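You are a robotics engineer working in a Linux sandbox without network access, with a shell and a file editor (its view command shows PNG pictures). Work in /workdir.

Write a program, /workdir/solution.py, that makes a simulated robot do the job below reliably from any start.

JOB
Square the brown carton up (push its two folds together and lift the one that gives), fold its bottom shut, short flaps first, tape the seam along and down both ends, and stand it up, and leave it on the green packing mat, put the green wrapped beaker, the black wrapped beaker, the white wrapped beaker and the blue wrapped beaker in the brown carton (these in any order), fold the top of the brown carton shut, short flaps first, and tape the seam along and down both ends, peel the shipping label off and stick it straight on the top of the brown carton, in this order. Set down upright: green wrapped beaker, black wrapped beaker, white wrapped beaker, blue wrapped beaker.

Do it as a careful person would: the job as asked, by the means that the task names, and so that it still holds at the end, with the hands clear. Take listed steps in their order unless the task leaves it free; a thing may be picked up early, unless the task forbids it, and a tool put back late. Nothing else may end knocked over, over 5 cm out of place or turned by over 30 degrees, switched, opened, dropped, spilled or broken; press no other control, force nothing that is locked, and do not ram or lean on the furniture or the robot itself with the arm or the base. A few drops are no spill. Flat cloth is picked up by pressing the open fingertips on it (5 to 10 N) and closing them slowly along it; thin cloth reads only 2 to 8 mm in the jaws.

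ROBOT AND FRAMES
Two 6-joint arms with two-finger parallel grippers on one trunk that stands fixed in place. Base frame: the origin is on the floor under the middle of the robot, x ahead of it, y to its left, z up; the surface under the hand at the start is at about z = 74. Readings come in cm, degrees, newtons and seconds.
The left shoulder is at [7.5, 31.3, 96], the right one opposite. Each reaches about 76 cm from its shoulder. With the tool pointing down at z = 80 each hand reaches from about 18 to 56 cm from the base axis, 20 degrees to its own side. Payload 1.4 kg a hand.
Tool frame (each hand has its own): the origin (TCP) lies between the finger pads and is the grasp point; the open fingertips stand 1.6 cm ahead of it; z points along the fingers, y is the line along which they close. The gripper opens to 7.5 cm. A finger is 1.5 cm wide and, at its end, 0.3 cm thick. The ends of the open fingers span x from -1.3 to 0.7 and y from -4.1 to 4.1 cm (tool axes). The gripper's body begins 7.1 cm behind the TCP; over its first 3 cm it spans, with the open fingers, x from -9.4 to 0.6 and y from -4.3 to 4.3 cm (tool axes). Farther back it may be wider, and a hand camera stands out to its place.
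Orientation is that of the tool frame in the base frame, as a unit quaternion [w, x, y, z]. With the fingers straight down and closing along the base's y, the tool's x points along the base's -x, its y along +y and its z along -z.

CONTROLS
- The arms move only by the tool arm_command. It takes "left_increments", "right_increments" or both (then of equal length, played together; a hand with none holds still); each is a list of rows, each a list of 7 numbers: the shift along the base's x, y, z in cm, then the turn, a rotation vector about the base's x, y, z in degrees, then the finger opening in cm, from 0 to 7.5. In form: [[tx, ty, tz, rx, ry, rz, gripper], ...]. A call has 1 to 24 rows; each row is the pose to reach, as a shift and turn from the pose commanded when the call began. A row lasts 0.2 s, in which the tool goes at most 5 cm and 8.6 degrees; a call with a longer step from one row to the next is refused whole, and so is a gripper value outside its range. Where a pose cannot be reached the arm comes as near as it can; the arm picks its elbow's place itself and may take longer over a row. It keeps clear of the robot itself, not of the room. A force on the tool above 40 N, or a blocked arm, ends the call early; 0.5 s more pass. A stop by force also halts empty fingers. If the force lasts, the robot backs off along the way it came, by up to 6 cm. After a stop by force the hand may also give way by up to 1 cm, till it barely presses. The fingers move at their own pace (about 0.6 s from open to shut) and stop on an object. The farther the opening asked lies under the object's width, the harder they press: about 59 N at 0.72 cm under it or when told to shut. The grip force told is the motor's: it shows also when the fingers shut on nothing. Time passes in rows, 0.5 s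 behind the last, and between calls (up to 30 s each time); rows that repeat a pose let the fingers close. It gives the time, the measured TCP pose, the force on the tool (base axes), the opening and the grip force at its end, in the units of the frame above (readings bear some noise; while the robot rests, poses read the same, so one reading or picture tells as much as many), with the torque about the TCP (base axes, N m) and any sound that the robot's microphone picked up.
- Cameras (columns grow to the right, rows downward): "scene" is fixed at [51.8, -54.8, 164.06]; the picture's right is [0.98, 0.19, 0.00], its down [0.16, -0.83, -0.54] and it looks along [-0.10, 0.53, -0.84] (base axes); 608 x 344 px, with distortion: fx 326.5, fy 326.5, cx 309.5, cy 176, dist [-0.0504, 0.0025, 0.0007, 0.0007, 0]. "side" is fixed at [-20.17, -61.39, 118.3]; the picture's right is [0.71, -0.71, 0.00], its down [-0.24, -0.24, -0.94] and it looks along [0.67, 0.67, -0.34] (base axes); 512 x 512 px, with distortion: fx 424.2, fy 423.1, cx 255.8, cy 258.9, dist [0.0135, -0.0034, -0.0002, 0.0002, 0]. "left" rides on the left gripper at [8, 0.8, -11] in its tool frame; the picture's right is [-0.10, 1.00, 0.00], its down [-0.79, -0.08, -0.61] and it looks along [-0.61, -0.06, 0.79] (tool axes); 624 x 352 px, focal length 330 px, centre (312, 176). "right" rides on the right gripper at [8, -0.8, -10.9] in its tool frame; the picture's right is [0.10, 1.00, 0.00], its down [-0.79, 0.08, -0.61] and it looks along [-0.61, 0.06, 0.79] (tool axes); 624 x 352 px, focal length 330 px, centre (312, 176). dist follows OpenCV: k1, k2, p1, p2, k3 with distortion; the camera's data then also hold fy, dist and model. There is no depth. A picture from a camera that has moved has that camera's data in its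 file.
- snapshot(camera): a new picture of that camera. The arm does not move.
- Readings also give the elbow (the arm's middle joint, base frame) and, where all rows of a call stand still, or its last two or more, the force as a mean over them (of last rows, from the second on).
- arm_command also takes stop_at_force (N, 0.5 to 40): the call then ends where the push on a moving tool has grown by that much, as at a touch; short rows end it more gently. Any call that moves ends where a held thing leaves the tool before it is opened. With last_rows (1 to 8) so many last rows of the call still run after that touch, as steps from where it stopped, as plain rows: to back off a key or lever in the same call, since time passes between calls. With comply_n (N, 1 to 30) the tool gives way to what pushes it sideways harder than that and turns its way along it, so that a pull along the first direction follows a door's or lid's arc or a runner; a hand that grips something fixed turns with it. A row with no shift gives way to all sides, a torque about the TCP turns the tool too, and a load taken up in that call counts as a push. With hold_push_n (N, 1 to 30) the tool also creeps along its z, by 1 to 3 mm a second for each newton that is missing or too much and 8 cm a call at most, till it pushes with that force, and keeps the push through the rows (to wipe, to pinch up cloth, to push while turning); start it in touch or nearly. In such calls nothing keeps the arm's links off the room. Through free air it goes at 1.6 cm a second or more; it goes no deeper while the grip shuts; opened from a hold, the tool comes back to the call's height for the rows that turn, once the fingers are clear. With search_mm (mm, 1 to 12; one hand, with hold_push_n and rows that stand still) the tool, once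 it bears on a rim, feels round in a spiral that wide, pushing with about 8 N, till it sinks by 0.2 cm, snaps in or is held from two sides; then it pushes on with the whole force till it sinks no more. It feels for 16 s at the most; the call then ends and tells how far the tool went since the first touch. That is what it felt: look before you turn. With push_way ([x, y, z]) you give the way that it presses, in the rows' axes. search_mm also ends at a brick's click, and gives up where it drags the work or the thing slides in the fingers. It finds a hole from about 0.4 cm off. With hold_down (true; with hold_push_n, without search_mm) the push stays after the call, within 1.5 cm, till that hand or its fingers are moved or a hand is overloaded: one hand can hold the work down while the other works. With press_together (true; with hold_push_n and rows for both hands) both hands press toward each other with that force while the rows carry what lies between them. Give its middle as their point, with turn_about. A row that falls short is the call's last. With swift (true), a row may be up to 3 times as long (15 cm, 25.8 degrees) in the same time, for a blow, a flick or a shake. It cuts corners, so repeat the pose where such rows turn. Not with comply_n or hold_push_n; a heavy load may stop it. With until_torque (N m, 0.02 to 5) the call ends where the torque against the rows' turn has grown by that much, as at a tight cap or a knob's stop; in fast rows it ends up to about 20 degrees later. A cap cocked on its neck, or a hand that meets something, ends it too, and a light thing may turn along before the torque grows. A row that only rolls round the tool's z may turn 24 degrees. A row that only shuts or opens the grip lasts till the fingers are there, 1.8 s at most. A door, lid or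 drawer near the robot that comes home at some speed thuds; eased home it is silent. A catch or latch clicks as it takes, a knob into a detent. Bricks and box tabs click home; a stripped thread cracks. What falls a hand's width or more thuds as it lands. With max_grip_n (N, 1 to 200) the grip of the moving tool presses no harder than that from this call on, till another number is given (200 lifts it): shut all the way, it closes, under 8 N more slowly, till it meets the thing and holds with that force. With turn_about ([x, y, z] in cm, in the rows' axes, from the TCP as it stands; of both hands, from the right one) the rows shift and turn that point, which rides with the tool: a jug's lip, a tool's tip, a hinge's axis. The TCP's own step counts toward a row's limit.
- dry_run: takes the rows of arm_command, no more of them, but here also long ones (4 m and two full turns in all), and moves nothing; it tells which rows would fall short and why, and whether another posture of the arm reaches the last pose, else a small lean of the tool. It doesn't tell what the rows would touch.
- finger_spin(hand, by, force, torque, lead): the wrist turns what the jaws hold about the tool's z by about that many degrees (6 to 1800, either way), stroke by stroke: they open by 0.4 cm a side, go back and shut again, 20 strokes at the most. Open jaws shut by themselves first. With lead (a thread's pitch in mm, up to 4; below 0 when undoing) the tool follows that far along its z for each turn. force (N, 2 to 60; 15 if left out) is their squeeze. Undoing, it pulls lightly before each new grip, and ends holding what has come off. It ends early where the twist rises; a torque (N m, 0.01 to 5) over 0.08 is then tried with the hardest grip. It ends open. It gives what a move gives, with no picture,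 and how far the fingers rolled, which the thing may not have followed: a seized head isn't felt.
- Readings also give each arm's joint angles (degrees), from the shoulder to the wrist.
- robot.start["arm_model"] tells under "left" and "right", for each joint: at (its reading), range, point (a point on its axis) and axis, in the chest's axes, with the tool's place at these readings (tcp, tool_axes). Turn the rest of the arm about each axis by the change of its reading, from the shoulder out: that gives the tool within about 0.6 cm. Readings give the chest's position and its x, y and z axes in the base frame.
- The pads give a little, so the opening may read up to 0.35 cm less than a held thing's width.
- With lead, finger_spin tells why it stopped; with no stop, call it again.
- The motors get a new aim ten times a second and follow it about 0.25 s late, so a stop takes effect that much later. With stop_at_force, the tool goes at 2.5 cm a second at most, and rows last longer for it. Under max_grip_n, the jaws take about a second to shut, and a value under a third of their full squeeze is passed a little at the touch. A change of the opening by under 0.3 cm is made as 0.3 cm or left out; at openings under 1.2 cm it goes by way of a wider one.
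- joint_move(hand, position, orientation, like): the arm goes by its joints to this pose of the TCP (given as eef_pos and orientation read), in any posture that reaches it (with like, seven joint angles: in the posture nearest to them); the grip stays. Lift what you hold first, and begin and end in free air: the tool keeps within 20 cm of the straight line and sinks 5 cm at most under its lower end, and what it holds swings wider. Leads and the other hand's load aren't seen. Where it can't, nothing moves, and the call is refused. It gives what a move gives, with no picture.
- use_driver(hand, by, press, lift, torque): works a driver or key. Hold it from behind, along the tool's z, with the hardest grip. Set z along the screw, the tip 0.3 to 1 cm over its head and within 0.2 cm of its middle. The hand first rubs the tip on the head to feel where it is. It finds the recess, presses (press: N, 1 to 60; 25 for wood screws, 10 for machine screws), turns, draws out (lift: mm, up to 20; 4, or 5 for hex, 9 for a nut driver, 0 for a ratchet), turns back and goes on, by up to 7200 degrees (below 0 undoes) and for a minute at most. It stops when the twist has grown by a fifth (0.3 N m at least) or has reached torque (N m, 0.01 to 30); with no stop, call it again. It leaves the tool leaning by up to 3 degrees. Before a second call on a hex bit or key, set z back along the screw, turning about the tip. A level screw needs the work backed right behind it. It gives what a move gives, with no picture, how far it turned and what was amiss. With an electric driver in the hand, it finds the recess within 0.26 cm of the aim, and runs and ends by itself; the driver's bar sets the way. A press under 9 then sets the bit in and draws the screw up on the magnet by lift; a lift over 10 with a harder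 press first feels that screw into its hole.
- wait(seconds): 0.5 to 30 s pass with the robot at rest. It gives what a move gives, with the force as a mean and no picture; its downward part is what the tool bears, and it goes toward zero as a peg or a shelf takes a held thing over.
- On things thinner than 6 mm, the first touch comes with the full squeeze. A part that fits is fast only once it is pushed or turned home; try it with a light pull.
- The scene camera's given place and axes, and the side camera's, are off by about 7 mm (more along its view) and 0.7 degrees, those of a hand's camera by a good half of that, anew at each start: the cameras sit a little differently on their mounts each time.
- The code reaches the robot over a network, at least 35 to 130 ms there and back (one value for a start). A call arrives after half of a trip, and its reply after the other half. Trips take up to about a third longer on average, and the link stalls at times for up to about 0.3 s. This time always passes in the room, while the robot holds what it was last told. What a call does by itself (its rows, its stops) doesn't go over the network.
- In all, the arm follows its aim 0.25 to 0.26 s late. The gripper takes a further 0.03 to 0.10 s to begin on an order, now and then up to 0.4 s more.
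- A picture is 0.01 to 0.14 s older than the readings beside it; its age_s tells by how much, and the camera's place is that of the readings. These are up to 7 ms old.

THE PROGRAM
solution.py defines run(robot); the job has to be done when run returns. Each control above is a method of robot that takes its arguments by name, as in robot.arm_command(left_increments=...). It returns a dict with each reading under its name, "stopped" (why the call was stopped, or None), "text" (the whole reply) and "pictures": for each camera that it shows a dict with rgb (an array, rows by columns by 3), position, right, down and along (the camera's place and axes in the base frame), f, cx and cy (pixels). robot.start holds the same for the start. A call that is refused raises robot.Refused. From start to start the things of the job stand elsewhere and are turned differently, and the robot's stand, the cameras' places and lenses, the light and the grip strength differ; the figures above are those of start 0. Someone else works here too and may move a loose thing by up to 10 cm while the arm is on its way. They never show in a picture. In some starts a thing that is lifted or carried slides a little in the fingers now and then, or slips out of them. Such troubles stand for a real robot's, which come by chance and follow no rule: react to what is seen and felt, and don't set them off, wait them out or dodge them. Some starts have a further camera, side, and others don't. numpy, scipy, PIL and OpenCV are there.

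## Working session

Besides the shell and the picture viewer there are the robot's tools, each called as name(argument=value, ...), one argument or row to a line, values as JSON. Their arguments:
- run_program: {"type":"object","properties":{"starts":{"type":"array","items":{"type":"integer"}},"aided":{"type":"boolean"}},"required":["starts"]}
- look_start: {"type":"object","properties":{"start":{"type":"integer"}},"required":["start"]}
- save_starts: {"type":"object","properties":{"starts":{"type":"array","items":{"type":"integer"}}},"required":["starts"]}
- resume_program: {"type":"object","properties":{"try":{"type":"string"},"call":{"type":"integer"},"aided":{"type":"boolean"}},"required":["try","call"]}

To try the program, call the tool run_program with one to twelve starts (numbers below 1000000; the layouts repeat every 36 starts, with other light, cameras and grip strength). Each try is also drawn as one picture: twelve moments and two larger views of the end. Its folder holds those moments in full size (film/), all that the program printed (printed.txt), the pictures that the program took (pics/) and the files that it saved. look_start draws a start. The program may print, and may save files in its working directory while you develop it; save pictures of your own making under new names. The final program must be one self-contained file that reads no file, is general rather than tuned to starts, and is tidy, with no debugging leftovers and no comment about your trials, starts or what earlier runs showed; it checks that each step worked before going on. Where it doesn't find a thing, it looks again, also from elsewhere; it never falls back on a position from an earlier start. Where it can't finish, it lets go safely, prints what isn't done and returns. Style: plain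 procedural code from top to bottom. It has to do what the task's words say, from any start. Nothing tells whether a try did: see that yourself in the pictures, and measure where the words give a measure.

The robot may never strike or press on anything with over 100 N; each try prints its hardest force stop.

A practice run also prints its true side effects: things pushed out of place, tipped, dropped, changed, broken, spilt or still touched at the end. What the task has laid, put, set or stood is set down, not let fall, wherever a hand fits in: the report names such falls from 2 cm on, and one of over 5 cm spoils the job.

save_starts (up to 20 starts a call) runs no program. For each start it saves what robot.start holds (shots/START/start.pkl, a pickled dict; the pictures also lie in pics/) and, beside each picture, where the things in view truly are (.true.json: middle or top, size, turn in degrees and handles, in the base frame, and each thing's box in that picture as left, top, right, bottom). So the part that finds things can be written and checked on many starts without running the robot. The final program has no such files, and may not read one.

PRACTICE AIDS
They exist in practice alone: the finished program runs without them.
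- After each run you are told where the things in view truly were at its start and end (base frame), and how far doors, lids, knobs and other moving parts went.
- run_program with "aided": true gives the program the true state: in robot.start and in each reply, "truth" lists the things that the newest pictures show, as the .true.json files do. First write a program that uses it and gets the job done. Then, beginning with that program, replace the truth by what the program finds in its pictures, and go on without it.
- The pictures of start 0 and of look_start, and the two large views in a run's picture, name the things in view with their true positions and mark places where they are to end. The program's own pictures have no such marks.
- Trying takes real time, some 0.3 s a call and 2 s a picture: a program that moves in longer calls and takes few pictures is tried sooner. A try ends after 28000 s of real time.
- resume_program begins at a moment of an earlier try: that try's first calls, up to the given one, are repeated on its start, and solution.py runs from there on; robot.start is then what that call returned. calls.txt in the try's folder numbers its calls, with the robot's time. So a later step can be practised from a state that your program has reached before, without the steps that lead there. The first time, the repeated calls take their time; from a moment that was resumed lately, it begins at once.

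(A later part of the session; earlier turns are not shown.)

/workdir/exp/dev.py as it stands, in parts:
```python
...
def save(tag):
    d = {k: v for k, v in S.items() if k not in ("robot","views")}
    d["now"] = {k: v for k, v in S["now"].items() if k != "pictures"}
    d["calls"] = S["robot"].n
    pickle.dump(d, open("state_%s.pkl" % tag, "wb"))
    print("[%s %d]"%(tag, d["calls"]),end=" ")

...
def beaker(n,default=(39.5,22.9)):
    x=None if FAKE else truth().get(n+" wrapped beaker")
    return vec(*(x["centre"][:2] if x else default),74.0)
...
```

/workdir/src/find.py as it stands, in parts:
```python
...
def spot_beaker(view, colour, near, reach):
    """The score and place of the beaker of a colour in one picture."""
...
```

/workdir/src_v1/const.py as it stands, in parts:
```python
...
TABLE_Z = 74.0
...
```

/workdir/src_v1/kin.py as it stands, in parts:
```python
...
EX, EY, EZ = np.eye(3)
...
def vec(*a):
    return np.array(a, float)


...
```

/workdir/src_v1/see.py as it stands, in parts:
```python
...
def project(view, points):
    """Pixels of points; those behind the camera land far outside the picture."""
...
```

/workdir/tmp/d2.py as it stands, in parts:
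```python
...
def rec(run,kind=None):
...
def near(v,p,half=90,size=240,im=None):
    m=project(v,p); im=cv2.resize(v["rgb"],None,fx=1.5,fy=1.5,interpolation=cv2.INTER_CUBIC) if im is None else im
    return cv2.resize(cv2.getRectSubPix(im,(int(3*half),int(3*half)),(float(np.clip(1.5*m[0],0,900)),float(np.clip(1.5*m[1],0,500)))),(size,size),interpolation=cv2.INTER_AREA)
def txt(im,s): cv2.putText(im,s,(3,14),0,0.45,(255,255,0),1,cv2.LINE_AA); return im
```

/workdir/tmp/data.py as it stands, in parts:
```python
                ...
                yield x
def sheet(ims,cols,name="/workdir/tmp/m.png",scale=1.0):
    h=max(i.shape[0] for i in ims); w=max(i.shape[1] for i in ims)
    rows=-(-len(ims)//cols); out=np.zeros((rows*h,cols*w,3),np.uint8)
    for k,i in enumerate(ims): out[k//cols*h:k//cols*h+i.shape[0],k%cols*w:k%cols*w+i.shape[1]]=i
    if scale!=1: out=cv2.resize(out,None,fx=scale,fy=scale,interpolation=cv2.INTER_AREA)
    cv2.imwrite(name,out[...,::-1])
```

```bash
cd /workdir && cat src/const.py src/move.py
```

```text
# ---------------------------------------------------------------- sizes of the things (cm)

TABLE_Z = 74.0
MAT_Z = 74.2
MAT_HALF = vec(15.0, 21.5, 0)
FLAT_HALF = (12.6, 18.8)
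FINGER = [(0.7, 0, 1.6), (0.7, 0.35, 1.6), (-1.3, 0, 1.6), (-1.3, 0.35, 1.6), (1.2, 0, -6.5), (1.2, 2.8, -6.5), (-8.5, 0, -6.5), (-8.5, 1.0, -6.5)]


# ---------------------------------------------------------------- moving the arms

S = {}
LINK_MASS = (1.47, 0.98, 0.47, 0.4, 0.7)
FLEX = vec(0, 0.05, 0.04, 0.25, 0.1, 0)
PLAY = vec(0, 0, 0, 0.07, 0.18, 0)
STIFFNESS = vec(80, 80, 80, 10, 10, 10)
FRICTION = vec(0.15, 0.46, 0.44, 0.33, 0.3, 0.25)
TIP = vec(0.3, 0, 1.6)
HOME = vec(-25, -5, 100, 65, 90, 0)
HAND_BALLS = [(x, y, -8.5, 1.8) for x in (-7.8, -4.4, -1) for y in (-3, 0, 3)] + [(-4.4, 0, -12, 3.6), (-4.4, 0, -16.6, 4), (4, 0, -13, 1), (8.5, 0, -12, 2.2)]
PLATFORM = (vec(0, 0, 92), 0, (13, 100), 0)
ASIDE = vec(-75, -5, 100, 65, 90, 0)


class Failed(Exception):
    """A step that could not be done."""


def begin(robot):
    S["robot"], S["now"] = robot, robot.start
    S["offset"] = {h: np.zeros(6) for h in SIDE}
    S["shift"] = {h: np.zeros(3) for h in SIDE}
    S["mount"] = {h: np.zeros(6) for h in SIDE}
    S["grip"] = {h: 7.5 for h in SIDE}
    S["holding"], S["heard"] = None, 0
    for key in ("sent", "goal", "push", "drag"):
        S[key] = {}
    for hand in SIDE:
        take_stock(hand)


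def take_stock(hand):
    """Goes on from where the arm is, as the robot does after a stop."""
    S["sent"][hand], S["goal"][hand] = joints(hand), joints(hand)
    S["push"][hand], S["drag"][hand] = np.zeros(6), np.zeros(6)


def joints(hand):
    return np.delete(np.array(S["now"][hand + "_joint angles"], float), 2)


def width(hand):
    return float(S["now"][hand + "_width"])


def sag(hand, q):
    """How far the gears give under the arm's weight, in degrees, beyond what the motors read."""
    p, R, P, A = forward(hand, q)
    at = np.array([(P[1] + P[2]) / 2, (P[2] + P[3]) / 2, (P[3] + P[4]) / 2, P[4] + 2 * R[:, 2], P[4] + 8 * R[:, 2]])
    torque = np.zeros(6)
    for j in range(1, 6):
        arm = (np.array(LINK_MASS)[j - 1:, None] * (at[j - 1:] - P[j])).sum(0) / 100
        torque[j] = 9.81 * (A[j][1] * arm[0] - A[j][0] * arm[1])
    return FLEX * torque + PLAY * np.tanh(torque / 0.1)


def true_pose(hand, q):
    p, R = forward(hand, q + S["offset"][hand] + sag(hand, q))[:2]
    return p + S["shift"][hand], R


def pose(hand):
    """Where the tool is."""
    return true_pose(hand, joints(hand))


def aim(hand):
    """Where the tool was last told to be."""
    return true_pose(hand, S["goal"][hand])


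def tip(hand, spot=TIP):
    p, R = pose(hand)
    return p + R @ spot


def tip_at(point, R, force=(0, 0, 0), spot=TIP, opening=None):
    """The waypoint that has a spot of the hand, the shut fingertips unless told otherwise, at a point, pushing with a force."""
    return point - R @ spot, R, np.append(force, np.cross(R @ spot, force) / 100), opening


def bearing(hand, spot=TIP):
    """The force with which a spot of the hand pushes, from how far the joints' springs are wound up."""
    p, R, P, A = forward(hand, joints(hand))
    wound = np.radians(S["sent"][hand] - FRICTION * S["drag"][hand] - joints(hand)) * STIFFNESS
    weight = 1 / (FRICTION * STIFFNESS)
    return np.linalg.lstsq(np.cross(A, p + R @ spot - P) / 100 * weight[:, None], wound * weight, rcond=None)[0]


def solve(hand, p, R):
    """Motor angles for a true pose, and the room left to the joints' ends."""
    q, room = inverse(hand, p - S["shift"][hand], R)
    q = q - S["offset"][hand]
    q = q - sag(hand, q)
    return q, min(room, np.min(q - LIMITS[:, 0]), np.min(LIMITS[:, 1] - q))


def within_limits(q):
    return np.clip(q, LIMITS[:, 0] + vec(1, 1, 22, 1, 1, 1), LIMITS[:, 1] - 1)


def reach(hand, p, R):
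    """Joint angles for a pose. Where that is out of reach, the hand leans as little as it takes to bring its fingertips there."""
    q, room = solve(hand, p, R)
    if room < 2 or q[2] < 36:
        def miss(x):
            at, axes = true_pose(hand, x)
            return np.append(at + axes @ TIP - p - R @ TIP, 0.03 * rotvec(axes @ R.T))
        low, high = within_limits(LIMITS[:, 0]) + vec(1, 1, 12, 1, 1, 1), within_limits(LIMITS[:, 1]) - 1
        fit = least_squares(miss, np.clip(q, low + 0.1, high - 0.1), bounds=(low, high), x_scale=10, max_nfev=20, xtol=1e-4)
        if np.linalg.norm(fit.fun[:3]) > 1 or np.linalg.norm(fit.fun[3:]) > 0.03 * 45:
            raise Failed("a pose is out of the %s arm's reach" % hand)
        q = fit.x
    return q


def play(tracks, most_lead=8.0, **options):
    """Runs a track of (joint angles, push, opening) on one arm or both.

    The joints are springs with friction, so each is sent beyond its goal by what the push and the friction take.
    A point that the arm falls short of is left out."""
    count = max(len(t) for t in tracks.values())
    knots = {}
    for h, t in tracks.items():
        knots[h] = [np.append(S["sent"][h], t[0][2])]
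        for q, push, grip in list(t) + [t[-1]] * (count - len(t)):
            p, _, P, A = forward(h, q)
            lead = np.degrees((np.cross(p - P, push[:3]) / 100 + push[3:]) * A).sum(1) / STIFFNESS
            lead *= min(1, most_lead / (np.linalg.norm(forward(h, q + lead)[0] - p) + 1e-6))
            before = knots[h][-1][:6] - FRICTION * S["drag"][h]
            S["drag"][h] = np.clip(S["drag"][h] + (q + lead - before) / 0.2, -1, 1)
            knots[h].append(np.append(within_limits(q + lead + FRICTION * S["drag"][h]), grip))
        S["goal"][h], S["push"][h], S["grip"][h] = t[-1]
    done = 0
    for _ in range(8):
        done += send({h: knots[h][done + 1:] for h in tracks}, options)
        if done >= count:
            break
    else:
        raise Failed("an arm cannot take its way")
    for share in (0.8, 0.6):
        if S["now"]["stopped"]:
            send({h: [np.append(S["goal"][h] + share * (knots[h][-1][:6] - S["goal"][h]), S["grip"][h])] for h in tracks}, options)


def send(knots, options):
    """Sends rows through motor angles and openings, easing in and out so that the arm does not swing. Returns how many of them it has dealt with."""
    rows, origin = {h: [np.append(S["sent"][h], knots[h][0][6])] for h in knots}, []
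    for k in range(len(next(iter(knots.values())))):
        parts = 1
        while any(too_long(h, np.linspace(rows[h][-1], knots[h][k], parts + 1)) for h in knots):
            parts += 1
        for h in knots:
            rows[h] += list(np.linspace(rows[h][-1], knots[h][k], parts + 1)[1:])
        origin += [k + 1] * parts
    for part in np.array_split(np.arange(len(origin)), -(-len(origin) // 22)):
        args = {}
        for h in rows:
            p0, R0 = forward(h, S["sent"][h])[:2]
            track = np.array([rows[h][k + 1] for k in (*part, part[-1], part[-1])])
            eased = np.vstack([S["sent"][h], S["sent"][h], track[:, :6]])
            steps = [(*forward(h, q)[:2], grip) for q, grip in zip((eased[:-2] + eased[1:-1] + eased[2:]) / 3, track[:, 6])]
            args[h + "_increments"] = [[float(v) for v in (*(p - p0), *rotvec(R @ R0.T), np.clip(grip, 0, 7.5))] for p, R, grip in steps]
            S["sent"][h] = track[-1, :6]
        reply = S["now"] = S["robot"].arm_command(**args, **options)
        S["heard"] += reply["text"].count("snap")
        if reply["stopped"] or "out of reach" in reply["text"]:
            for h in rows:
                S["sent"][h] = joints(h)
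            if "passed its limit" in reply["text"] or ("left the tool" in reply["text"] and S["holding"]):
                for h in rows:
                    take_stock(h)
                raise Failed("a hand met something" if "passed its limit" in reply["text"] else "the %s slipped out" % S["holding"]["name"])
            row = re.search(r"row (\d+)", reply["text"])
            return origin[part[min(int(row.group(1)) if row else 99, len(part)) - 1]]
    return origin[-1]


def too_long(hand, track):
    poses = [forward(hand, q[:6])[:2] for q in track]
    return np.abs(track[1, :3] - track[0, :3]).max() > 4.5 or any(np.linalg.norm(b[0] - a[0]) > 4.5 or np.linalg.norm(rotvec(b[1] @ a[1].T)) > 8.0 for a, b in zip(poses, poses[1:]))


def follow(step=3.0, turn=7.0, grips=None, rest=0, most_lead=8.0, **paths):
    """Takes one tool or both through waypoints (place, axes[, force[, opening]]) at so many cm and degrees a row."""
    S["grip"].update(grips or {})
    last = {h: (*aim(h), S["push"][h], S["grip"][h]) for h in paths}
    tracks = {h: [] for h in paths}
    for k in range(max(len(path) for path in paths.values())):
        goals = {}
        for h, path in paths.items():
            p, R, push, grip = (*path[min(k, len(path) - 1)], None, None)[:4]
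            goals[h] = (np.asarray(p, float), R, np.append([] if push is None else push, np.zeros(6))[:6], last[h][3] if grip is None else grip)
        spins = {h: rotvec(goals[h][1] @ last[h][1].T) for h in paths}
        count = max(max(np.linalg.norm(goals[h][0] - last[h][0]) / step, np.linalg.norm(spins[h]) / turn,
                        np.linalg.norm((goals[h][2] - last[h][2])[:3]) / 3, 1) for h in paths)
        for t in np.linspace(0, 1, int(np.ceil(count - 0.01)) + 1)[1:]:
            for h in paths:
                p, push, grip = (last[h][i] + (goals[h][i] - last[h][i]) * t for i in (0, 2, 3))
                tracks[h].append((reach(h, p, from_rotvec(spins[h] * t) @ last[h][1]), push, grip))
        last = goals
    play({h: t + t[-1:] * rest for h, t in tracks.items()}, most_lead)


def go(hand, *path, grip=None, **how):
    follow(grips=None if grip is None else {hand: grip}, **{hand: path}, **how)


def moved(hand, d):
    """The waypoint that lies so far from where the tool was last told to be."""
    p, R = aim(hand)
    return p + d, R


def swing(grips=None, **goals):
    """Goes to a pose, or to joint angles, by the joints, through free air."""
    S["grip"].update(grips or {})
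    play({h: [(g if len(g) == 6 else reach(h, *g[:2]), np.zeros(6), S["grip"][h])] for h, g in goals.items()})


def set_grip(force=None, **grips):
    play({h: [(S["goal"][h], S["push"][h], grip)] * 2 for h, grip in grips.items()}, **({"max_grip_n": force} if force else {}))


def pause(seconds):
    S["now"] = S["robot"].wait(seconds=seconds)


def still_held():
    held = S["holding"]
    return held["width"][0] < width(held["hand"]) < held["width"][1] or FAKE


def grip_it(force):
    """Shuts the fingers on the thing that is to be held, and checks that they have it."""
    set_grip(force, **{S["holding"]["hand"]: 0})
    if not still_held():
        raise Failed("the fingers missed the " + S["holding"]["name"])


def put_down():
    """Sets what a hand holds down at its resting place, from just above it, and draws the hand off."""
    held = S["holding"]
    hand, (p, R, load) = held["hand"], held["rest"][:3]
    go(hand, (p + 0.6 * EZ, R, load), (p, R), (p, R, -1.5 * EZ), step=0.6)
    S["holding"] = None
    set_grip(**{hand: held["opening"]})
    go(hand, (p, R), (p + 3.5 * EZ, R), (p + 12 * EZ, R), step=2)


def stand_clear():
    """After a step that went wrong: puts down what is still held, and takes both hands up and home."""
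    held = S["holding"]
    for hand in SIDE:
        take_stock(hand)
    if held and not still_held():
        S["holding"] = None
        set_grip(**{held["hand"]: held["opening"]})
    back = {h: aim(h)[0] - 2.5 * aim(h)[1][:, 2] * (not held or h != held["hand"]) for h in SIDE}
    follow(**{h: [(back[h], aim(h)[1]), (back[h] + np.clip(101 - back[h][2], 0, 22) * EZ, aim(h)[1])] for h in SIDE}, step=1.5)
    if S["holding"]:
        carry_back()
    swing(left=HOME, right=HOME)


def carry_back():
    hand, (p, R, load) = S["holding"]["hand"], S["holding"]["rest"][:3]
    play({hand: [(reach(hand, p + S["holding"].get("height", 14) * EZ, R), np.append(load, np.zeros(3))[:6], 0)]})
    go(hand, (p + 3 * EZ, R, load))
    put_down()


def attempt(step, *how):
    """Does a step and tells whether it went through. If not, the hands are clear afterwards."""
    try:
        step(*how)
        return True
    except Failed as trouble:
        print("Hitch:", trouble)
        stand_clear()
        return False


def hand_axes(heading, forward_lean=0.0, side_lean=0.0):
    """Tool axes: fingers down with the camera behind them, leant to the left and forward, then turned to a heading."""
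    return rot(EZ, heading) @ rot(EY, -forward_lean) @ rot(EX, side_lean) @ frame(-EZ, -EX)


def spare(hand, *waypoints):
    """The least room that the joints have at these waypoints, counting a stretched or folded elbow and the robot's own stand as limits."""
    return min(8 * clearance(waypoints, 0, [PLATFORM]), *[min(room, q[2] - 36, 160 - q[2]) for q, room in (solve(hand, *w[:2]) for w in waypoints)])


def best_lean(hand, path, wanted=0, least=-20, most=70):
    """The lean, as near to the wanted one as may be, with which the waypoints path(lean) are in easy reach."""
    return max(range(least, most + 1, 4), key=lambda lean: min(spare(hand, *path(lean)), 12) - abs(lean - wanted) / 8)


def gap_to(balls, things):
    """The least gap between balls (x, y, z, radius) and things, each given as the middle of its top, heading, half sides and a margin all round."""
    balls, gaps = np.array(balls, float), [99.0]
    for top, heading, half, margin in things:
        local = (balls[:, :3] - top) @ rot(EZ, heading)
        level = np.hypot(*np.maximum(np.abs(local[:, :2]) - half, 0).T) - margin
        gaps.append((np.hypot(np.maximum(level, 0), np.maximum(local[:, 2], 0)) - balls[:, 3]).min())
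    return min(gaps)


def clearance(waypoints, opening, things):
    """The least gap between things and a hand at these waypoints."""
    fingers = [(x * t, side * (opening / 2 + 0.2 + wide * t), 1.2 - 7.2 * t, 0.5 + 0.5 * t) for side in (-1, 1) for x, wide in ((0, 1), (-7, 0.4)) for t in (0, 0.3, 0.65, 1)]
    balls = np.array(HAND_BALLS + fingers)
    return gap_to(np.vstack([np.column_stack([w[0] + balls[:, :3] @ w[1].T, balls[:, 3]]) for w in waypoints]), things)
```

```bash
cd /workdir && cat src/flaps.py src/tape.py
```

```text
# ---------------------------------------------------------------- moving the carton and folding its flaps

def shift_carton(middle, heading, goal, goal_heading, weight=1.3):
    """Takes the carton between both hands by its end walls and sets it down at another place and heading."""
    lean = {h: [best_lean(h, lambda a: [at_end(h, c, turn, a, gap) for gap in (0, 2.5)], 15, most=56) for c, turn in ((middle, heading), (goal, goal_heading))] for h in SIDE}
    squeeze = 5.7 + weight / 4

    def both(t, up=0.0, *how):
        return {h: at_end(h, middle + (goal - middle) * t + up * EZ, heading + (goal_heading - heading) * t, np.interp(t, (0, 1), lean[h]), *how) for h in SIDE}

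    swing(**both(0, 14, 5), grips={"left": 0, "right": 0})
    confirm_carton()
    together(both(0, 5, 4), both(0, 0, 2.5))
    together(both(0), both(0, 0, 0, squeeze), *[both(t, 0.8, 0, squeeze, -weight / 2) for t in np.linspace(0, 1, 5)], both(1, 0, 0, squeeze, 1), both(1), both(1, 0, 2.5), step=1, turn=3)
    together(both(1, 5, 4), both(1, 14, 5))


def flap_pair(top, heading, long):
    """Two opposite flaps, one for each hand, with the roll and the leans (flap up, flap level) that suit each arm."""
    pair = {"top": top - (not long) * rot(EZ, heading) @ vec(0.5, 0, 0.4), "heading": heading - 90 * long, "half": 7.67 if long else 11.17, "force": 6.8 if long else 3.8}
    for h in SIDE:
        suit_leans(pair, h, 0, *((4, -20) if long else (24, 24)))
    return pair


def suit_leans(pair, hand, roll, wanted, least):
    pair[hand] = (roll, *[best_lean(hand, lambda a: [pushing({**pair, hand: (roll, a, a)}, hand, angle, 6.5)], wanted, least) for angle in (0, 90)])


def on_flap(pair, hand, angle, radius):
    """A point on the outside of a hand's flap, and the way into the flap."""
    out, a = SIDE[hand] * rot(EZ, pair["heading"]) @ EY, np.radians(angle)
    normal = out * np.cos(a) + EZ * np.sin(a)
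    return pair["top"] + pair["half"] * out + radius * (EZ * np.cos(a) - out * np.sin(a)) + 0.2 * normal, -normal


def leaning(pair, hand, point):
    """The angle at which a hand's flap would touch a point."""
    hinge, inward = on_flap(pair, hand, 0, 0)
    return np.degrees(np.arctan2((point - hinge) @ inward, (point - hinge)[2]))


def pushing(pair, hand, angle, radius=5.7, force=0.0, gap=0.0):
    """The waypoint with a hand's shut fingertips on its flap; below radius 0 they are on the wall."""
    p, into = on_flap(pair, hand, angle, radius)
    axes = hand_axes(pair["heading"], np.interp(angle, (0, 90), pair[hand][1:]), -SIDE[hand] * (38 - angle / 7)) @ rot(EZ, pair[hand][0])
    return tip_at(p - gap * into, axes, force * into)


def on_both(pair, left, right, gap=0.0, up=0.0):
    return {h: (w[0] + up * EZ, *w[1:]) for h, w in (("left", pushing(pair, "left", *left, gap=gap)), ("right", pushing(pair, "right", *right, gap=gap)))}


def bracing(pair, hand, angle, radius):
    """The waypoint, for any level push on the carton, of a hand that takes it up low on its flap or on the wall."""
    def waypoint(level):
        giving = angle + level * (radius > 0)
        return pushing(pair, hand, giving, radius, level / np.cos(np.radians(giving)))
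    return waypoint


def fold_flap(pair, hand, first, last, brace):
    """Folds one flap from an angle to another, while the other hand braces the carton.

    The arms are softer than the crease, so it goes in short steps, each with the force that the last one showed to be needed."""
    other = "left" if hand == "right" else "right"
    inward = on_flap(pair, hand, 0, 0)[1]

    def both(angle, force):
        return {hand: pushing(pair, hand, angle, 5.7, force), other: brace(force * max(0, np.cos(np.radians(angle))))}

    angle, force = first + 12.0, pair["force"]
    together(both(first, 0), both(first + 6, force / 2), step=0.8)
    for _ in range(16):
        waypoints = both(angle, force)
        together(waypoints, step=0.8)
        push = waypoints[hand][2][:3]
        give = 0.03 * push + ((pose(other)[0] - aim(other)[0]) @ inward + 0.04 * push @ inward) * inward
        ahead = leaning(pair, hand, tip(hand) - give) - leaning(pair, hand, aim(hand)[0] + aim(hand)[1] @ TIP)
        mark("a%d f%.1f s%.1f" % (angle, force, angle + ahead))  #D
        if angle + ahead > min(last - 8, 72) or FAKE:
            break
        force = np.clip(force - 0.09 * np.clip(ahead, -10, 15) + (0.2 if angle < 25 else -0.2), 2.5, pair["force"] + 3.5)
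        angle = np.clip(angle + ahead + 9, 12, last)
    if last > 80:
        together(both(82, force + 1), both(90, force + 1), step=0.8)
        mark("end")  #D


def fold_short_flaps(top, heading, ends):
    """Breaks each short flap over by itself, then bends both in well past level and holds them till the creases have set."""
    pair = flap_pair(top, heading, False)
    swing(**on_both(pair, (0,), (0,), 2.5, 5.5), grips={"left": 0, "right": 0})
    confirm_carton()
    together(on_both(pair, (0, 2.5), (0,), 2.5))
    fold_flap(pair, "right", 0, 58, bracing(pair, "left", 0, 2.5))
    together(on_both(pair, (0, 2.5), (28,)), on_both(pair, (0,), (26, 2.5), 0.5), step=1.2)
    fold_flap(pair, "left", 0, 58, bracing(pair, "right", 27, 2.5))
    together(on_both(pair, (28,), (27, 2.5)), on_both(pair, (26,), (26,), 0.3),
             *[on_both(pair, (min(a, ends[0]), 5.7, 4), (min(a, ends[1]), 5.7, 4)) for a in range(45, 150, 15)], step=1)
    print("short", [round(leaning(pair, h, tip(h))) for h in SIDE])  #D
    pause(30)
    rising = [on_both(pair, (a,), (a,)) for a in range(135, 55, -15)] + [on_both(pair, (60,), (60,), 0, 9)]
    follow(**{h: [both[h] for both in rising] for h, end in zip(SIDE, ends) if end > 120}, step=1.5)
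    mark("free")  #D


def trap_short_flap(top, heading):
    """Keeps the right short flap down on the beakers while the left hand folds the near long flap over it."""
    short, ahead = flap_pair(top, heading, False), rot(EZ, heading) @ EX

    def holding_down(force, level=0.0):
        return tip_at(on_flap(short, "right", 104, 4.2)[0] + 2.2 * ahead, hand_axes(heading, 22, 48), -force * EZ - level / 2 * ahead)

    pair = {"top": top + 2 * rot(EZ, heading) @ EY, "heading": heading + 90, "half": 7.67, "force": 6.8}
    suit_leans(pair, "left", 180, -40, -68)
    go("right", holding_down(3.5), holding_down(12), step=0.8, turn=4)
    mark("down")  #D
    swing(left=on_raised(pushing(pair, "left", 0, gap=2.5), 7))
    go("left", pushing(pair, "left", 0, gap=2.5))
    fold_flap(pair, "left", 0, 56, lambda level: holding_down(12, level))
    away = (holding_down(0)[0] + rot(EZ, heading) @ vec(0, -9, 9), holding_down(0)[1])
    go("right", holding_down(0), on_raised(holding_down(0), 2), away, step=1.5)
    mark("away")  #D
    go("left", *[pushing(pair, "left", a, force=f) for a, f in ((64, 5.6), (74, 5.8), (83, 6.5), (90, 7))], step=0.8)
    mark("level")  #D
    pause(5)
    go("left", pushing(pair, "left", 70), pushing(pair, "left", 45), on_raised(pushing(pair, "left", 30, gap=1), 9), step=1.5)
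    mark("free")  #D


def on_raised(waypoint, by):
    return waypoint[0] + by * EZ, waypoint[1]


def straddling(top, heading, angle, gap=0.0, force=0.0, along=4.0, lean=40):
    """The waypoint for the left hand with a fingertip on each long flap."""
    a = np.radians(angle)
    half = min(3.6, 7.67 - 5.3 * np.sin(a))
    p = top + along * rot(EZ, heading) @ EY + ((7.67 - half) / np.tan(a) + 0.2 / np.sin(a) + gap) * EZ
    return tip_at(p, hand_axes(heading - 90, lean), -force * (EZ + 0.25 * rot(EZ, heading) @ EY), vec(0.7, 0, 1.6), 2 * half)


def fold_long_flaps(top, heading, near_done):
    """Folds each long flap down once, then takes both under the left hand's open fingers."""
    pair = flap_pair(top, heading, True)
    swing(**on_both(pair, (0,), (0,), 2.5, 5.5), grips={"left": 0, "right": 0})
    confirm_carton()
    if near_done:
        together(on_both(pair, (0,), (0, -1.2), 2.5))
    else:
        together(on_both(pair, (0, 2.5), (0,), 2.5))
        fold_flap(pair, "right", 0, 90, bracing(pair, "left", 0, 2.5))
        pause(5)
        together(on_both(pair, (0, 2.5), (70,)), on_both(pair, (0, 4), (45,)), on_both(pair, (0,), (20, 4), 0.5), on_both(pair, (0,), (0, -1.2), 1), step=1.5)
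    fold_flap(pair, "left", 0, 90, bracing(pair, "right", 0, -1.2))
    pause(5)
    together(on_both(pair, (70,), (0, -1.2)), on_both(pair, (45,), (0, -1.2), 0.5), on_both(pair, (45,), (0, 2), 3, 2), step=1.5)
    mark("free")  #D
    follow(left=[straddling(top, heading, 48, 4, along=2)], right=[moved("right", vec(-2, -8, 8))])
    mark("above")  #D
    go("left", *[straddling(top, heading, a, 0, f, min(4, a / 20 - 0.5)) for a, f in ((50, 0), (60, 4), (75, 8), (90, 15))], step=0.8)
    print("straddle", (pose("left")[0] - aim("left")[0])[2].round(1))  #D
    if (pose("left")[0] - aim("left")[0])[2] > 1.5:
        raise Failed("the long flaps did not go down")


# ---------------------------------------------------------------- the tape gun

GUN_Z = 76.9
ROLLER = vec(14.1, -4.8, 0)
GUN_MASS_AT = vec(2.0, 0, 0)
GUN_WEIGHT = 4.2


def gun_grip(along, lean, backward):
    """The tool's pose in the gun's frame, with the pads on the handle; backward has the camera on the roller's side."""
    return vec(along, -1.65, 0), frame(rot(EY, -lean) @ -EZ, EX if backward else -EX)


def holding(gun, grip, weight=1.0, force=(0, 0, 0)):
    """The waypoint that has the gun at a pose, bearing so much of its weight and pushing with the roller."""
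    centre, axes = gun
    load = weight * GUN_WEIGHT * EZ
    torque = np.cross(axes @ (GUN_MASS_AT - grip[0]), load) + np.cross(axes @ (ROLLER - grip[0]), force)
    return centre + axes @ grip[0], axes @ grip[1], np.append(load + force, torque / 100)


def lifted(gun, by):
    return gun[0] + by * EZ, gun[1]


def take_gun(gun, grip, goal):
    """Grips the gun's handle. goal is where the gun is to be put down again."""
    p, R, _ = holding(gun, grip)
    swing(right=(p - 9 * R[:, 2] + 3 * EZ, R), grips={"right": 5.5})
    confirm("tape gun", ["right"], gun_model(), gun[0], rotvec(gun[1])[2])
    go("right", (p - 4 * R[:, 2], R), (p, R), step=1.5)
    S["holding"] = {"name": "tape gun", "hand": "right", "rest": holding(goal, grip), "opening": 5.5, "width": (1.5, 2.9)}
    grip_it(200)


def turn_gun(gun, goal):
    lean = best_lean("right", lambda a: [holding(g, gun_grip(-5.5, a, False)) for g in (gun, goal)], 12, 12, 40)
    grip = gun_grip(-5.5, lean, False)
    take_gun(gun, grip, goal)
    go("right", holding(lifted(gun, 1.2), grip), holding(lifted(goal, 1.2), grip), step=1.5, turn=5)
    put_down()


def upright_gun(roller, way, tilt):
    """The gun's pose with its roller at a point, rolling along a way, the handle ahead by an angle."""
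    axes = np.column_stack([-EZ, -way, np.cross(EZ, way)]) @ rot(EZ, tilt)
    return roller - axes @ ROLLER, axes


def pinning(top, heading, force, gap=0.0, along=0.0):
    """The waypoint with the left hand's shut fingertips on the far long flap, clear of the gun's way."""
    p = top + rot(EZ, heading) @ vec(5.8, along, 0) + gap * EZ
    return tip_at(p, hand_axes(azimuth("left", p), 46, -34), -force * EZ, opening=0)


def tape_seam(top, heading, grip):
    """Rolls the tape up the right end wall, along the seam and down the left end wall, and cuts it, while the left hand holds the carton."""
    way = rot(EZ, heading) @ EY

    def rolling(along, up, tilt, ahead=0.0, lift=0.0):
        return holding(upright_gun(top + along * way + up * EZ, way, tilt), grip, 1, ahead * way + lift * EZ)

    start = rolling(-17.5, -3, 0)
    play({"right": [(reach("right", *start[:2]), start[2], 0)]})
    go("right", rolling(-15, -4, 0), rest=2)
    note("in hand", [look("right"), look("scene")], grip)  #D
    go("right", rolling(-12.55, -4, 0), rolling(-12.55, -4, 0, 3), rolling(-12.55, -4, 0, 6), rolling(-12.55, -1.6, 0, 6, 1), rolling(-12.55, -1.5, 0, 3, 1), rolling(-12.55, -1.3, 0, 0.5, 1), step=0.5)
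    mark("wall")  #D
    go("right", rolling(-12.4, 0, 0, 0.5, 1), rolling(-12, 1.5, 0, 0.5, 1), step=0.6)
    mark("corner")  #D
    go("right", rolling(-10.3, 1.6, 2, 1), step=0.6)
    go("right", rolling(-10.3, 1.2, 2, 0.5, -1), rolling(-10.3, 1.2, 2, 0.5, -6), step=0.6)
    mark("pressed")  #D
    go("right", rolling(-2.3, 1.2, 2, 0.7, -7), step=0.8)
    mark("half")  #D
    go("left", straddling(top, heading, 90), straddling(top, heading, 90, 2), pinning(top, heading, 0, 3, 3), pinning(top, heading, 0, 1.5), step=1.5)
    go("left", pinning(top, heading, 0), pinning(top, heading, 15), step=0.8)
    mark("pinned")  #D
    go("right", rolling(9.8, 1.2, 54, 0.7, -7), rolling(10.1, 1.2, 56, 0.5, -4), step=0.8, turn=3)
    mark("end")  #D
    go("right", rolling(10.3, 1.2, 56, 0.3, -0.5), rolling(11.5, 1.3, 56, 0.3), rolling(12.8, 0.8, 56, 0.3), step=0.5)
    mark("out")  #D
    go("right", rolling(12.8, 0, 56), rolling(12.6, -0.6, 56), step=0.5)
    mark("over")  #D
    go("right", rolling(12.55, -0.7, 56, -3), rolling(12.55, -0.8, 56, -6.5), step=0.6)
    mark("wall")  #D
    go("right", rolling(12.55, -4.2, 56, -6.5, -1), step=0.5)
    mark("down")  #D
    S["heard"] = 0
    for tilt in (44, 38, 32, 26):
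        go("right", rolling(12.55, -4.2, tilt, -5, -0.5), step=0.6, turn=3)
        mark("tilt")  #D
        if S["heard"]:
            break
    go("right", rolling(13, -4.2, tilt), rolling(15, -3.7, 38), step=1)
    go("left", pinning(top, heading, 0), pinning(top, heading, 0, 8))
    swing(left=HOME)
    go("right", rolling(15, 4, 30), rolling(6, 6, 15), rolling(-16, 6, 0))
    note("in hand", [look("right"), look("scene")], grip)  #D
```

```bash
cd /workdir && cat src/beakers.py src/label.py; cat tmp/t3.py tmp/t3b.py; cat tmp/d2.py; cat mk.py
```

```text
# ---------------------------------------------------------------- the beakers

BEAKER_HEIGHT = 7.2
BEAKER_RADIUS = 2.65
BEAKER_WALL = 2.0
SEATS = ((3.7, -7.2, 0.75), (-3.7, -7.2, 0.75), (3.7, -0.4, 0.35), (-3.7, -0.4, 0.35))


def standing(beakers):
    return [(foot + BEAKER_HEIGHT * EZ, 0, (0, 0), BEAKER_RADIUS) for foot in beakers]


def round_beaker(foot, heading, lean, up=0.0, down=0.0):
    """The waypoint with the pads on both sides of a beaker."""
    return foot + (5.7 + up) * EZ, hand_axes(heading, lean), -down * EZ


def best_hold(hand, foot, lean, things):
    """How good the best heading for the hand round a beaker is, and that heading."""
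    def worth(turn):
        low, high = (round_beaker(foot, azimuth(hand, foot) + turn, lean, up) for up in (0, 10))
        return min(spare(hand, low, high), 12) + 8 * min(clearance([low], 7.5, things), 2) - abs(turn) / 40, azimuth(hand, foot) + turn
    return max(worth(turn) for turn in range(-90, 91, 15))


def bring_beaker(hand, colour, spot, things):
    """Carries a beaker to a spot, low over the table where the way is free."""
    foot = find_beaker(hand, colour)
    holds = [(lean, *best_hold(hand, foot, lean, things), *best_hold(hand, spot, lean, things)) for lean in range(6, 55, 8)]
    lean, _, first, _, last = max(holds, key=lambda h: h[1] + h[3] - abs(h[0] - 22) / 8)

    def carrying(t, *how):
        return round_beaker(foot + (spot - foot) * t, first + (last - first) * t, lean, *how)

    way = np.linspace(0, 1, 12)
    free = clearance([carrying(t, 2.5) for t in way], 5.3, things) > 1 and gap_to([(*(foot + (spot - foot) * t), BEAKER_RADIUS) for t in way], things) > 1.5
    swing(**{hand: carrying(0, 11)}, grips={hand: 7.5})
    confirm_beaker(hand, colour)
    go(hand, carrying(0, 3), carrying(0), step=1.5)
    S["holding"] = {"name": colour + " beaker", "hand": hand, "rest": carrying(1, 0, -1), "opening": 7.5, "width": (4.5, 5.8)}
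    grip_it(18)
    go(hand, carrying(0, 2.5, -1), *[carrying(t, 2.5 if free else 10, -1) for t in (0, 0.5, 1)], carrying(1, 2, -1), step=2.5)
    put_down()
    S["beakers"][colour] = spot
    swing(**{hand: HOME})


def by_rim(foot, roll, side, up=0.0, down=0.0):
    """The waypoint with the right fingertips on both sides of a beaker's wall, and the camera toward a compass direction."""
    R = frame(-EZ, rot(EZ, roll) @ EX)
    return foot + (BEAKER_HEIGHT + 0.2 + up) * EZ + R @ vec(0.5, side * BEAKER_WALL, 0), R, -down * EZ


def seat_beaker(colour, middle, heading, seat):
    """Takes a beaker by its rim and sets it on the carton's floor.

    The grip is shallow, so that the camera stays above the flaps."""
    foot = find_beaker("right", colour)
    side, roll, first = np.sign(seat[0]), heading - 90, azimuth("right", foot) + 250
    goal = middle + rot(EZ, heading) @ vec(*seat)
    door = middle + rot(EZ, heading) @ vec(0.6 * seat[0], -3, 0)
    swing(right=by_rim(foot, first, side, 14), grips={"right": 3.4})
    go("right", by_rim(foot, first, side, 5))
    confirm_beaker("right", colour)
    go("right", by_rim(foot, first, side, 2), by_rim(foot, first, side), step=1.5)
    S["holding"] = {"name": colour + " beaker", "hand": "right", "rest": by_rim(foot, first, side, 0, -1), "opening": 3.4, "width": (0.25, 1.2), "height": 20}
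    grip_it(25)
    go("right", by_rim(foot, first, side, 2, -1), step=1, rest=2)
    if not still_held():
        raise Failed("the %s beaker slipped out" % colour)
    go("right", by_rim(foot, first, side, 4, -1), by_rim(foot, first, side, 20, -1), step=2.5)
    confirm_carton(["right"])
    go("right", by_rim(door, roll, side, 20, -1), by_rim(door, roll, side, 12, -1), by_rim(goal, roll, side, 9, -1), by_rim(goal, roll, side, 2, -1), step=2)
    go("right", by_rim(goal, roll, side), by_rim(goal, roll, side, 0, 2), step=0.6)
    S["holding"] = None
    set_grip(right=width("right") + 1.0)
    go("right", by_rim(goal, roll, side), by_rim(goal, roll, side, 4), by_rim(door, roll, side, 14), step=1.5)
    swing(right=HOME)


# ---------------------------------------------------------------- the label

LABEL_Z = 81.5
LABEL_HALF = vec(5.7, 3.8, 0)


def feeder():
    middle, heading = S["label"]
    return middle + 2.6 * rot(EZ, heading) @ EX, heading, (6, 6), 0


def pinching(edge, way, tilt, opening=0.0, depth=1.3):
    """The waypoint with one left fingertip over the label's end and one under it, pointing along a way and down by a tilt."""
    R = frame(way * np.cos(np.radians(tilt)) - EZ * np.sin(np.radians(tilt)), np.cross(EZ, way))
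    return tip_at(edge + depth * way, R, spot=vec(-0.3, 0, 1.6), opening=opening)


def peel_label(middle, heading):
    """Pinches the end that stands out of the feeder and lifts the label off."""
    way = rot(EZ, heading) @ EX
    edge = middle - LABEL_HALF[0] * way

    def waypoint(ahead, up, tilt, opening):
        return pinching(edge + ahead * way + up * EZ, way, tilt, opening)

    tilt = best_lean("left", lambda a: [waypoint(0, 0, a, 3), waypoint(-3, 1, a, 3)], 28, 24, 52)
    swing(left=waypoint(-3, 12, tilt + 10, 3), grips={"left": 3})
    confirm("label", ["left"], label_model(), middle, heading)
    go("left", waypoint(-3.5, 2, tilt, 3), waypoint(-2.5, 0, tilt, 3), waypoint(0, 0, tilt, 3), step=1.2)
    set_grip(20, left=0)
    go("left", waypoint(0, 1, tilt, 0), waypoint(0.5, 5, tilt, 0), waypoint(0.5, 8, tilt, 0), step=0.7)
    go("left", waypoint(0, 18, max(tilt, 40), 0))
    note("peeled", [look("left"), look("scene")], None)  #D


def stick_label(top, heading):
    """Lays the label on the far half of the top, its free end first, and smooths it down with the right fingertips."""
    way, across = rot(EZ, heading) @ -EY, rot(EZ, heading) @ EX
    middle = top + 3 * across + 0.5 * way

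    def laying(ahead, up, opening=0.0):
        return pinching(middle + ahead * way + up * EZ, way, 28, opening, 0)

    def pressing(ahead, aside, up, force=0.0, lean=26):
        return tip_at(middle + ahead * way + aside * across + up * EZ, hand_axes(heading - 20, lean, 18), -force * EZ)

    lean = best_lean("right", lambda a: [pressing(u, 2.5, 0, 0, a) for u in (-5, 5)], 26, 18, 50)
    swing(left=laying(-2, 14))
    go("left", laying(-2, 8), rest=3)
    go("left", laying(-2, 6), laying(-3.4, 3.5), laying(-4.2, 1), step=0.6)
    mark("laid")  #D
    swing(right=pressing(6, 0, 12, 0, lean), grips={"right": 0})
    go("right", *[pressing(*w, lean) for w in ((4, 0, 1.5, 0), (4, 0, 0, 0), (4, 0, 0, 6), (1, 0, 0, 6))], step=1.2)
    go("left", laying(-4.2, 1.5, 1.5), laying(-7, 2, 1.5), step=0.6)
    go("left", laying(-13, 9, 1.5))
    swing(left=HOME)
    strokes = ((-5.2, 0, 0, 5), (-5.2, 0, 0, 0), (-5.2, 0, 1, 0))
    for aside in (-2.6, 2.6):
        strokes += ((4.2, aside, 1, 0), (4.2, aside, 0, 0), (4.2, aside, 0, 5), (-5.2, aside, 0, 5), (-5.2, aside, 0, 0), (-5.2, aside, 1, 0))
    go("right", *[pressing(*w, lean) for w in strokes], step=1.2)
    go("right", pressing(0, 0, 14, 0, lean))
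exec(open('/workdir/tmp/d2.py').read())
E=[];K=[]
def gen():
    if sys.argv[1]=="a":
        for x in load(("087",),("beakers","beaker")): yield x
    else:
        for k,x in enumerate(rec("088","^(beakers|\w+ beaker|confirm \w+ beaker)$")):
            if "s15" not in x["tag"] or k%3==0: yield x
for x in gen():
    S["mat"]=m=x["mat"]
    for v in x["views"]:
      if v["name"]=="scene": continue
      for n,b in x["truth"].items():
        if "beaker" in n:
            p=vec(*b["centre"][:2],TABLE_Z)+x["off"]; c=n.split()[0]; px=project(v,p+ring(7.2*EZ,2.3)[:,:3]); 
            if b["centre"][2]>77.8: continue
            vis=(inside(v,px,2)&(sample(gripper_mask(v),px)==0)).mean()*inside(v,project(v,p+2*EZ))
            s,f=spot_beaker(v,c,vec(m[0],m[1]+30,TABLE_Z),24); eye=v["at"]-f
            e,col=fitness([v],beaker_model(c,True),f[None],np.degrees(np.arctan2(eye[1],eye[0])),0.055)[:,0]
            E.append((["green","blue","black","white"].index(c),vis,s,np.linalg.norm(f-p),np.linalg.norm(v["at"]-p),e,col,v["width"])); K.append(x["tag"])
pickle.dump((np.array(E),K),open("/workdir/tmp/bk_%s.pkl"%sys.argv[1],"wb"))
import pickle,numpy as np
np.set_printoptions(precision=2,suppress=True,linewidth=200)
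A=[pickle.load(open("/workdir/tmp/bk_%s.pkl"%k,"rb")) for k in "ab"]; E=np.vstack([a[0] for a in A]); K=np.array(A[0][1]+A[1][1])
for c in range(4):
    a=E[E[:,0]==c]; k=K[E[:,0]==c]; ok=a[:,3]<2.2; full=a[:,1]>0.85; P=lambda m,j,q:np.percentile(a[m,j],q)
    print(c,"true s",P(ok&full,2,(0,5,50)),"e",P(ok&full,5,(0,5,50)),"c",P(ok&full,6,(0,5,50)),"close s",P(ok&full&(a[:,7]>1),2,(0,50)),"| false s",P(~ok,2,(50,95,100)),"e",P(~ok&(a[:,2]>0.28),5,(50,100)) if (~ok&(a[:,2]>0.28)).any() else 0,"missed",list(k[full&~ok])[:6],"of",full.sum(), "worst",k[~ok][np.argsort(-a[~ok,2])[:2]])
exec(open('/workdir/tmp/t1.py').read().split('if __name__')[0])
def rec(run,kind=None):
    for d in sorted(glob.glob(f"/workdir/runs/{run}*")):
        try: D=pickle.load(open(d+"/data.pkl","rb"))
        except Exception: continue
        for k,x in enumerate(D):
            if kind and not re.search(kind,x["kind"]): continue
            x=dict(x); x["views"]=[unpack(v) for v in x["views"]]; x["tag"]=d.split("/")[-1].replace("_start","s")+"#%d"%k; S["mat"]=x["mat"]
            m=x["truth"].get("green packing mat"); x["off"]=np.append(x["mat"][:2]-np.array(m["top"][:2]),0) if m else np.zeros(3)
            yield x
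def near(v,p,half=90,size=240,im=None):
    m=project(v,p); im=cv2.resize(v["rgb"],None,fx=1.5,fy=1.5,interpolation=cv2.INTER_CUBIC) if im is None else im
    return cv2.resize(cv2.getRectSubPix(im,(int(3*half),int(3*half)),(float(np.clip(1.5*m[0],0,900)),float(np.clip(1.5*m[1],0,500)))),(size,size),interpolation=cv2.INTER_AREA)
def txt(im,s): cv2.putText(im,s,(3,14),0,0.45,(255,255,0),1,cv2.LINE_AA); return im
import sys,base64,zlib,pickle,glob,py_compile
# mk.py exp_file [run_dir tag]...
mods=open('/workdir/src/ORDER').read().split()
src=''.join(open(f'/workdir/src/{m}.py').read() for m in mods)
states=[]
for run,tag in zip(sys.argv[2::2],sys.argv[3::2]):
    d=sorted(glob.glob(f"/workdir/runs/{run}*"))[0]
    raw=open(f'{d}/state_{tag}.pkl','rb').read()
    states.append(base64.b64encode(zlib.compress(raw)).decode());print('resume',d.split('/')[-1],'call',pickle.loads(raw)['calls'])
src+=f'\nSTATES = {states!r}\nSTATE = STATES[0] if STATES else ""\n'+open('/workdir/exp/dev.py').read()+'\n'+open(sys.argv[1]).read()
open('/workdir/solution.py','w').write(src);py_compile.compile('/workdir/solution.py',doraise=True)
```

```bash
cd /workdir && cat tmp/t1.py | head -60; cat > tmp/t4.py <<'E'
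exec(open('/workdir/tmp/d2.py').read())
ims=[]
want={"088s29#5","088s15#69"}
for x in rec("088","^(beakers|\w+ beaker|confirm \w+ beaker)$"):
    if x["tag"] in want:
        v=x["views"][0]; m=x["mat"]
        s,f=spot_beaker(v,"white",vec(m[0],m[1]+30,TABLE_Z),24)
        im=v["rgb"].copy(); px=project(v,f+7.2*EZ); cv2.circle(im,tuple(px.astype(int)),30,(255,0,0),1)
        print(x["tag"],s,f,x["truth"].get("white wrapped beaker",{}).get("centre"))
        ims.append(im)
import PIL.Image
top=np.hstack(ims)
cr=[]
for x in rec("088","^(black beaker|confirm black beaker|white beaker|confirm white beaker)$"):
    v=x["views"][0]; c=x["kind"].replace("confirm ","").split()[0]; b=x["truth"].get(c+" wrapped beaker")
    if b: cr.append(txt(near(v,vec(*b["centre"][:2],79)+x["off"],70,156),x["tag"][3:]))
cr=cr[::max(1,len(cr)//24)][:24]
while len(cr)%8: cr.append(cr[0]*0)
g=np.vstack([np.hstack(cr[i:i+8]) for i in range(0,len(cr),8)])
PIL.Image.fromarray(np.vstack([top,g])).save("/workdir/tmp/m.png")
E
python3 tmp/t4.py
```

```text
exec(open('/workdir/tmp/data.py').read())
import time
UP,SHUT=(0,0,0,0),(90,)*4
SH={"lying":(90,UP,UP),"bottom open":(180,UP,UP),"bottom half":(180,(88,88,0,0),UP),"bottom shut":(180,SHUT,UP),"on its side":(270,SHUT,UP),"top open":(0,SHUT,UP),"top half":(0,SHUT,(88,70,50,0)),"shut":(0,SHUT,SHUT)}
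def draw(v,model,place,h):
    im=cv2.resize(v["rgb"],None,fx=1.5,fy=1.5,interpolation=cv2.INTER_CUBIC); R=rot(EZ,h); p=model["parts"]["edges"][:,:3]
    p=p[in_sight(p,(v["at"]-place)@R,model["panels"])]
    for x,y in project(v,place+p@R.T): cv2.circle(im,(int(np.clip(1.5*x+0.75,-9,2000)),int(np.clip(1.5*y+0.75,-9,2000))),1,(0,255,255),-1)
    return im
def wall(x):
    T=x["truth"]; return T["right wall"]["now"] if "right wall" in T else T["left wall"]["now"] if "left wall" in T else 180-T["back wall"]["now"]
if __name__=="__main__":
  out={}
  for x in load(sys.argv[1].split(","),sys.argv[2].split(",") if len(sys.argv)>2 else ["flat","gun","label"]+list(SH)):
    k=x["kind"]; S["mat"]=x["mat"]; t=time.time(); m=x["mat"]
    if k=="flat": r=locate(x["views"],flat_model(),vec(m[0],m[1]-3,MAT_Z),0,15,180); tr=x["true"]
    elif k=="gun": r=locate(x["views"],gun_model(),x["near"],30,14,90); tr=(x["true"][0],rotvec(x["true"][1])[2])
    elif k=="label": r=locate(x["views"],label_model(),vec(m[0]+13,m[1]+34,LABEL_Z),0,16,60); tr=x["true"]
    else: r=locate(x["views"],carton_model(*SH[k]),vec(*x["near"][:2],MAT_Z),x["heading"],11,30); tr=x["true"]
    e=np.append((r[1]-tr[0]-x["off"])[:2],wrap(r[2]-tr[1]-m[2]))
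    out.setdefault(k,[]).append(np.append(e,[r[0],time.time()-t]))
    if np.hypot(*e[:2])>0.7 or abs(e[2])>2.5: print(x["tag"],k,e,"%.2f"%r[0],wall(x) if k in SH else "")
  for k,a in out.items(): a=np.array(a); print(k,len(a),"med",np.median(a,0),"mad",1.5*np.median(np.abs(a-np.median(a,0)),0)[:3],"minscore %.2f"%a[:,3].min())
088s15#69 0.6034401487218095 [45.6  31.36 74.  ] [24.6, 32.4, 77.6]
088s29#5 0.6560465001707583 [60.49 11.56 74.  ] [44.3, 25.6, 77.6]/workdir/tmp/t4.py:4: SyntaxWarning: invalid escape sequence '\w'
  for x in rec("088","^(beakers|\w+ beaker|confirm \w+ beaker)$"):
```

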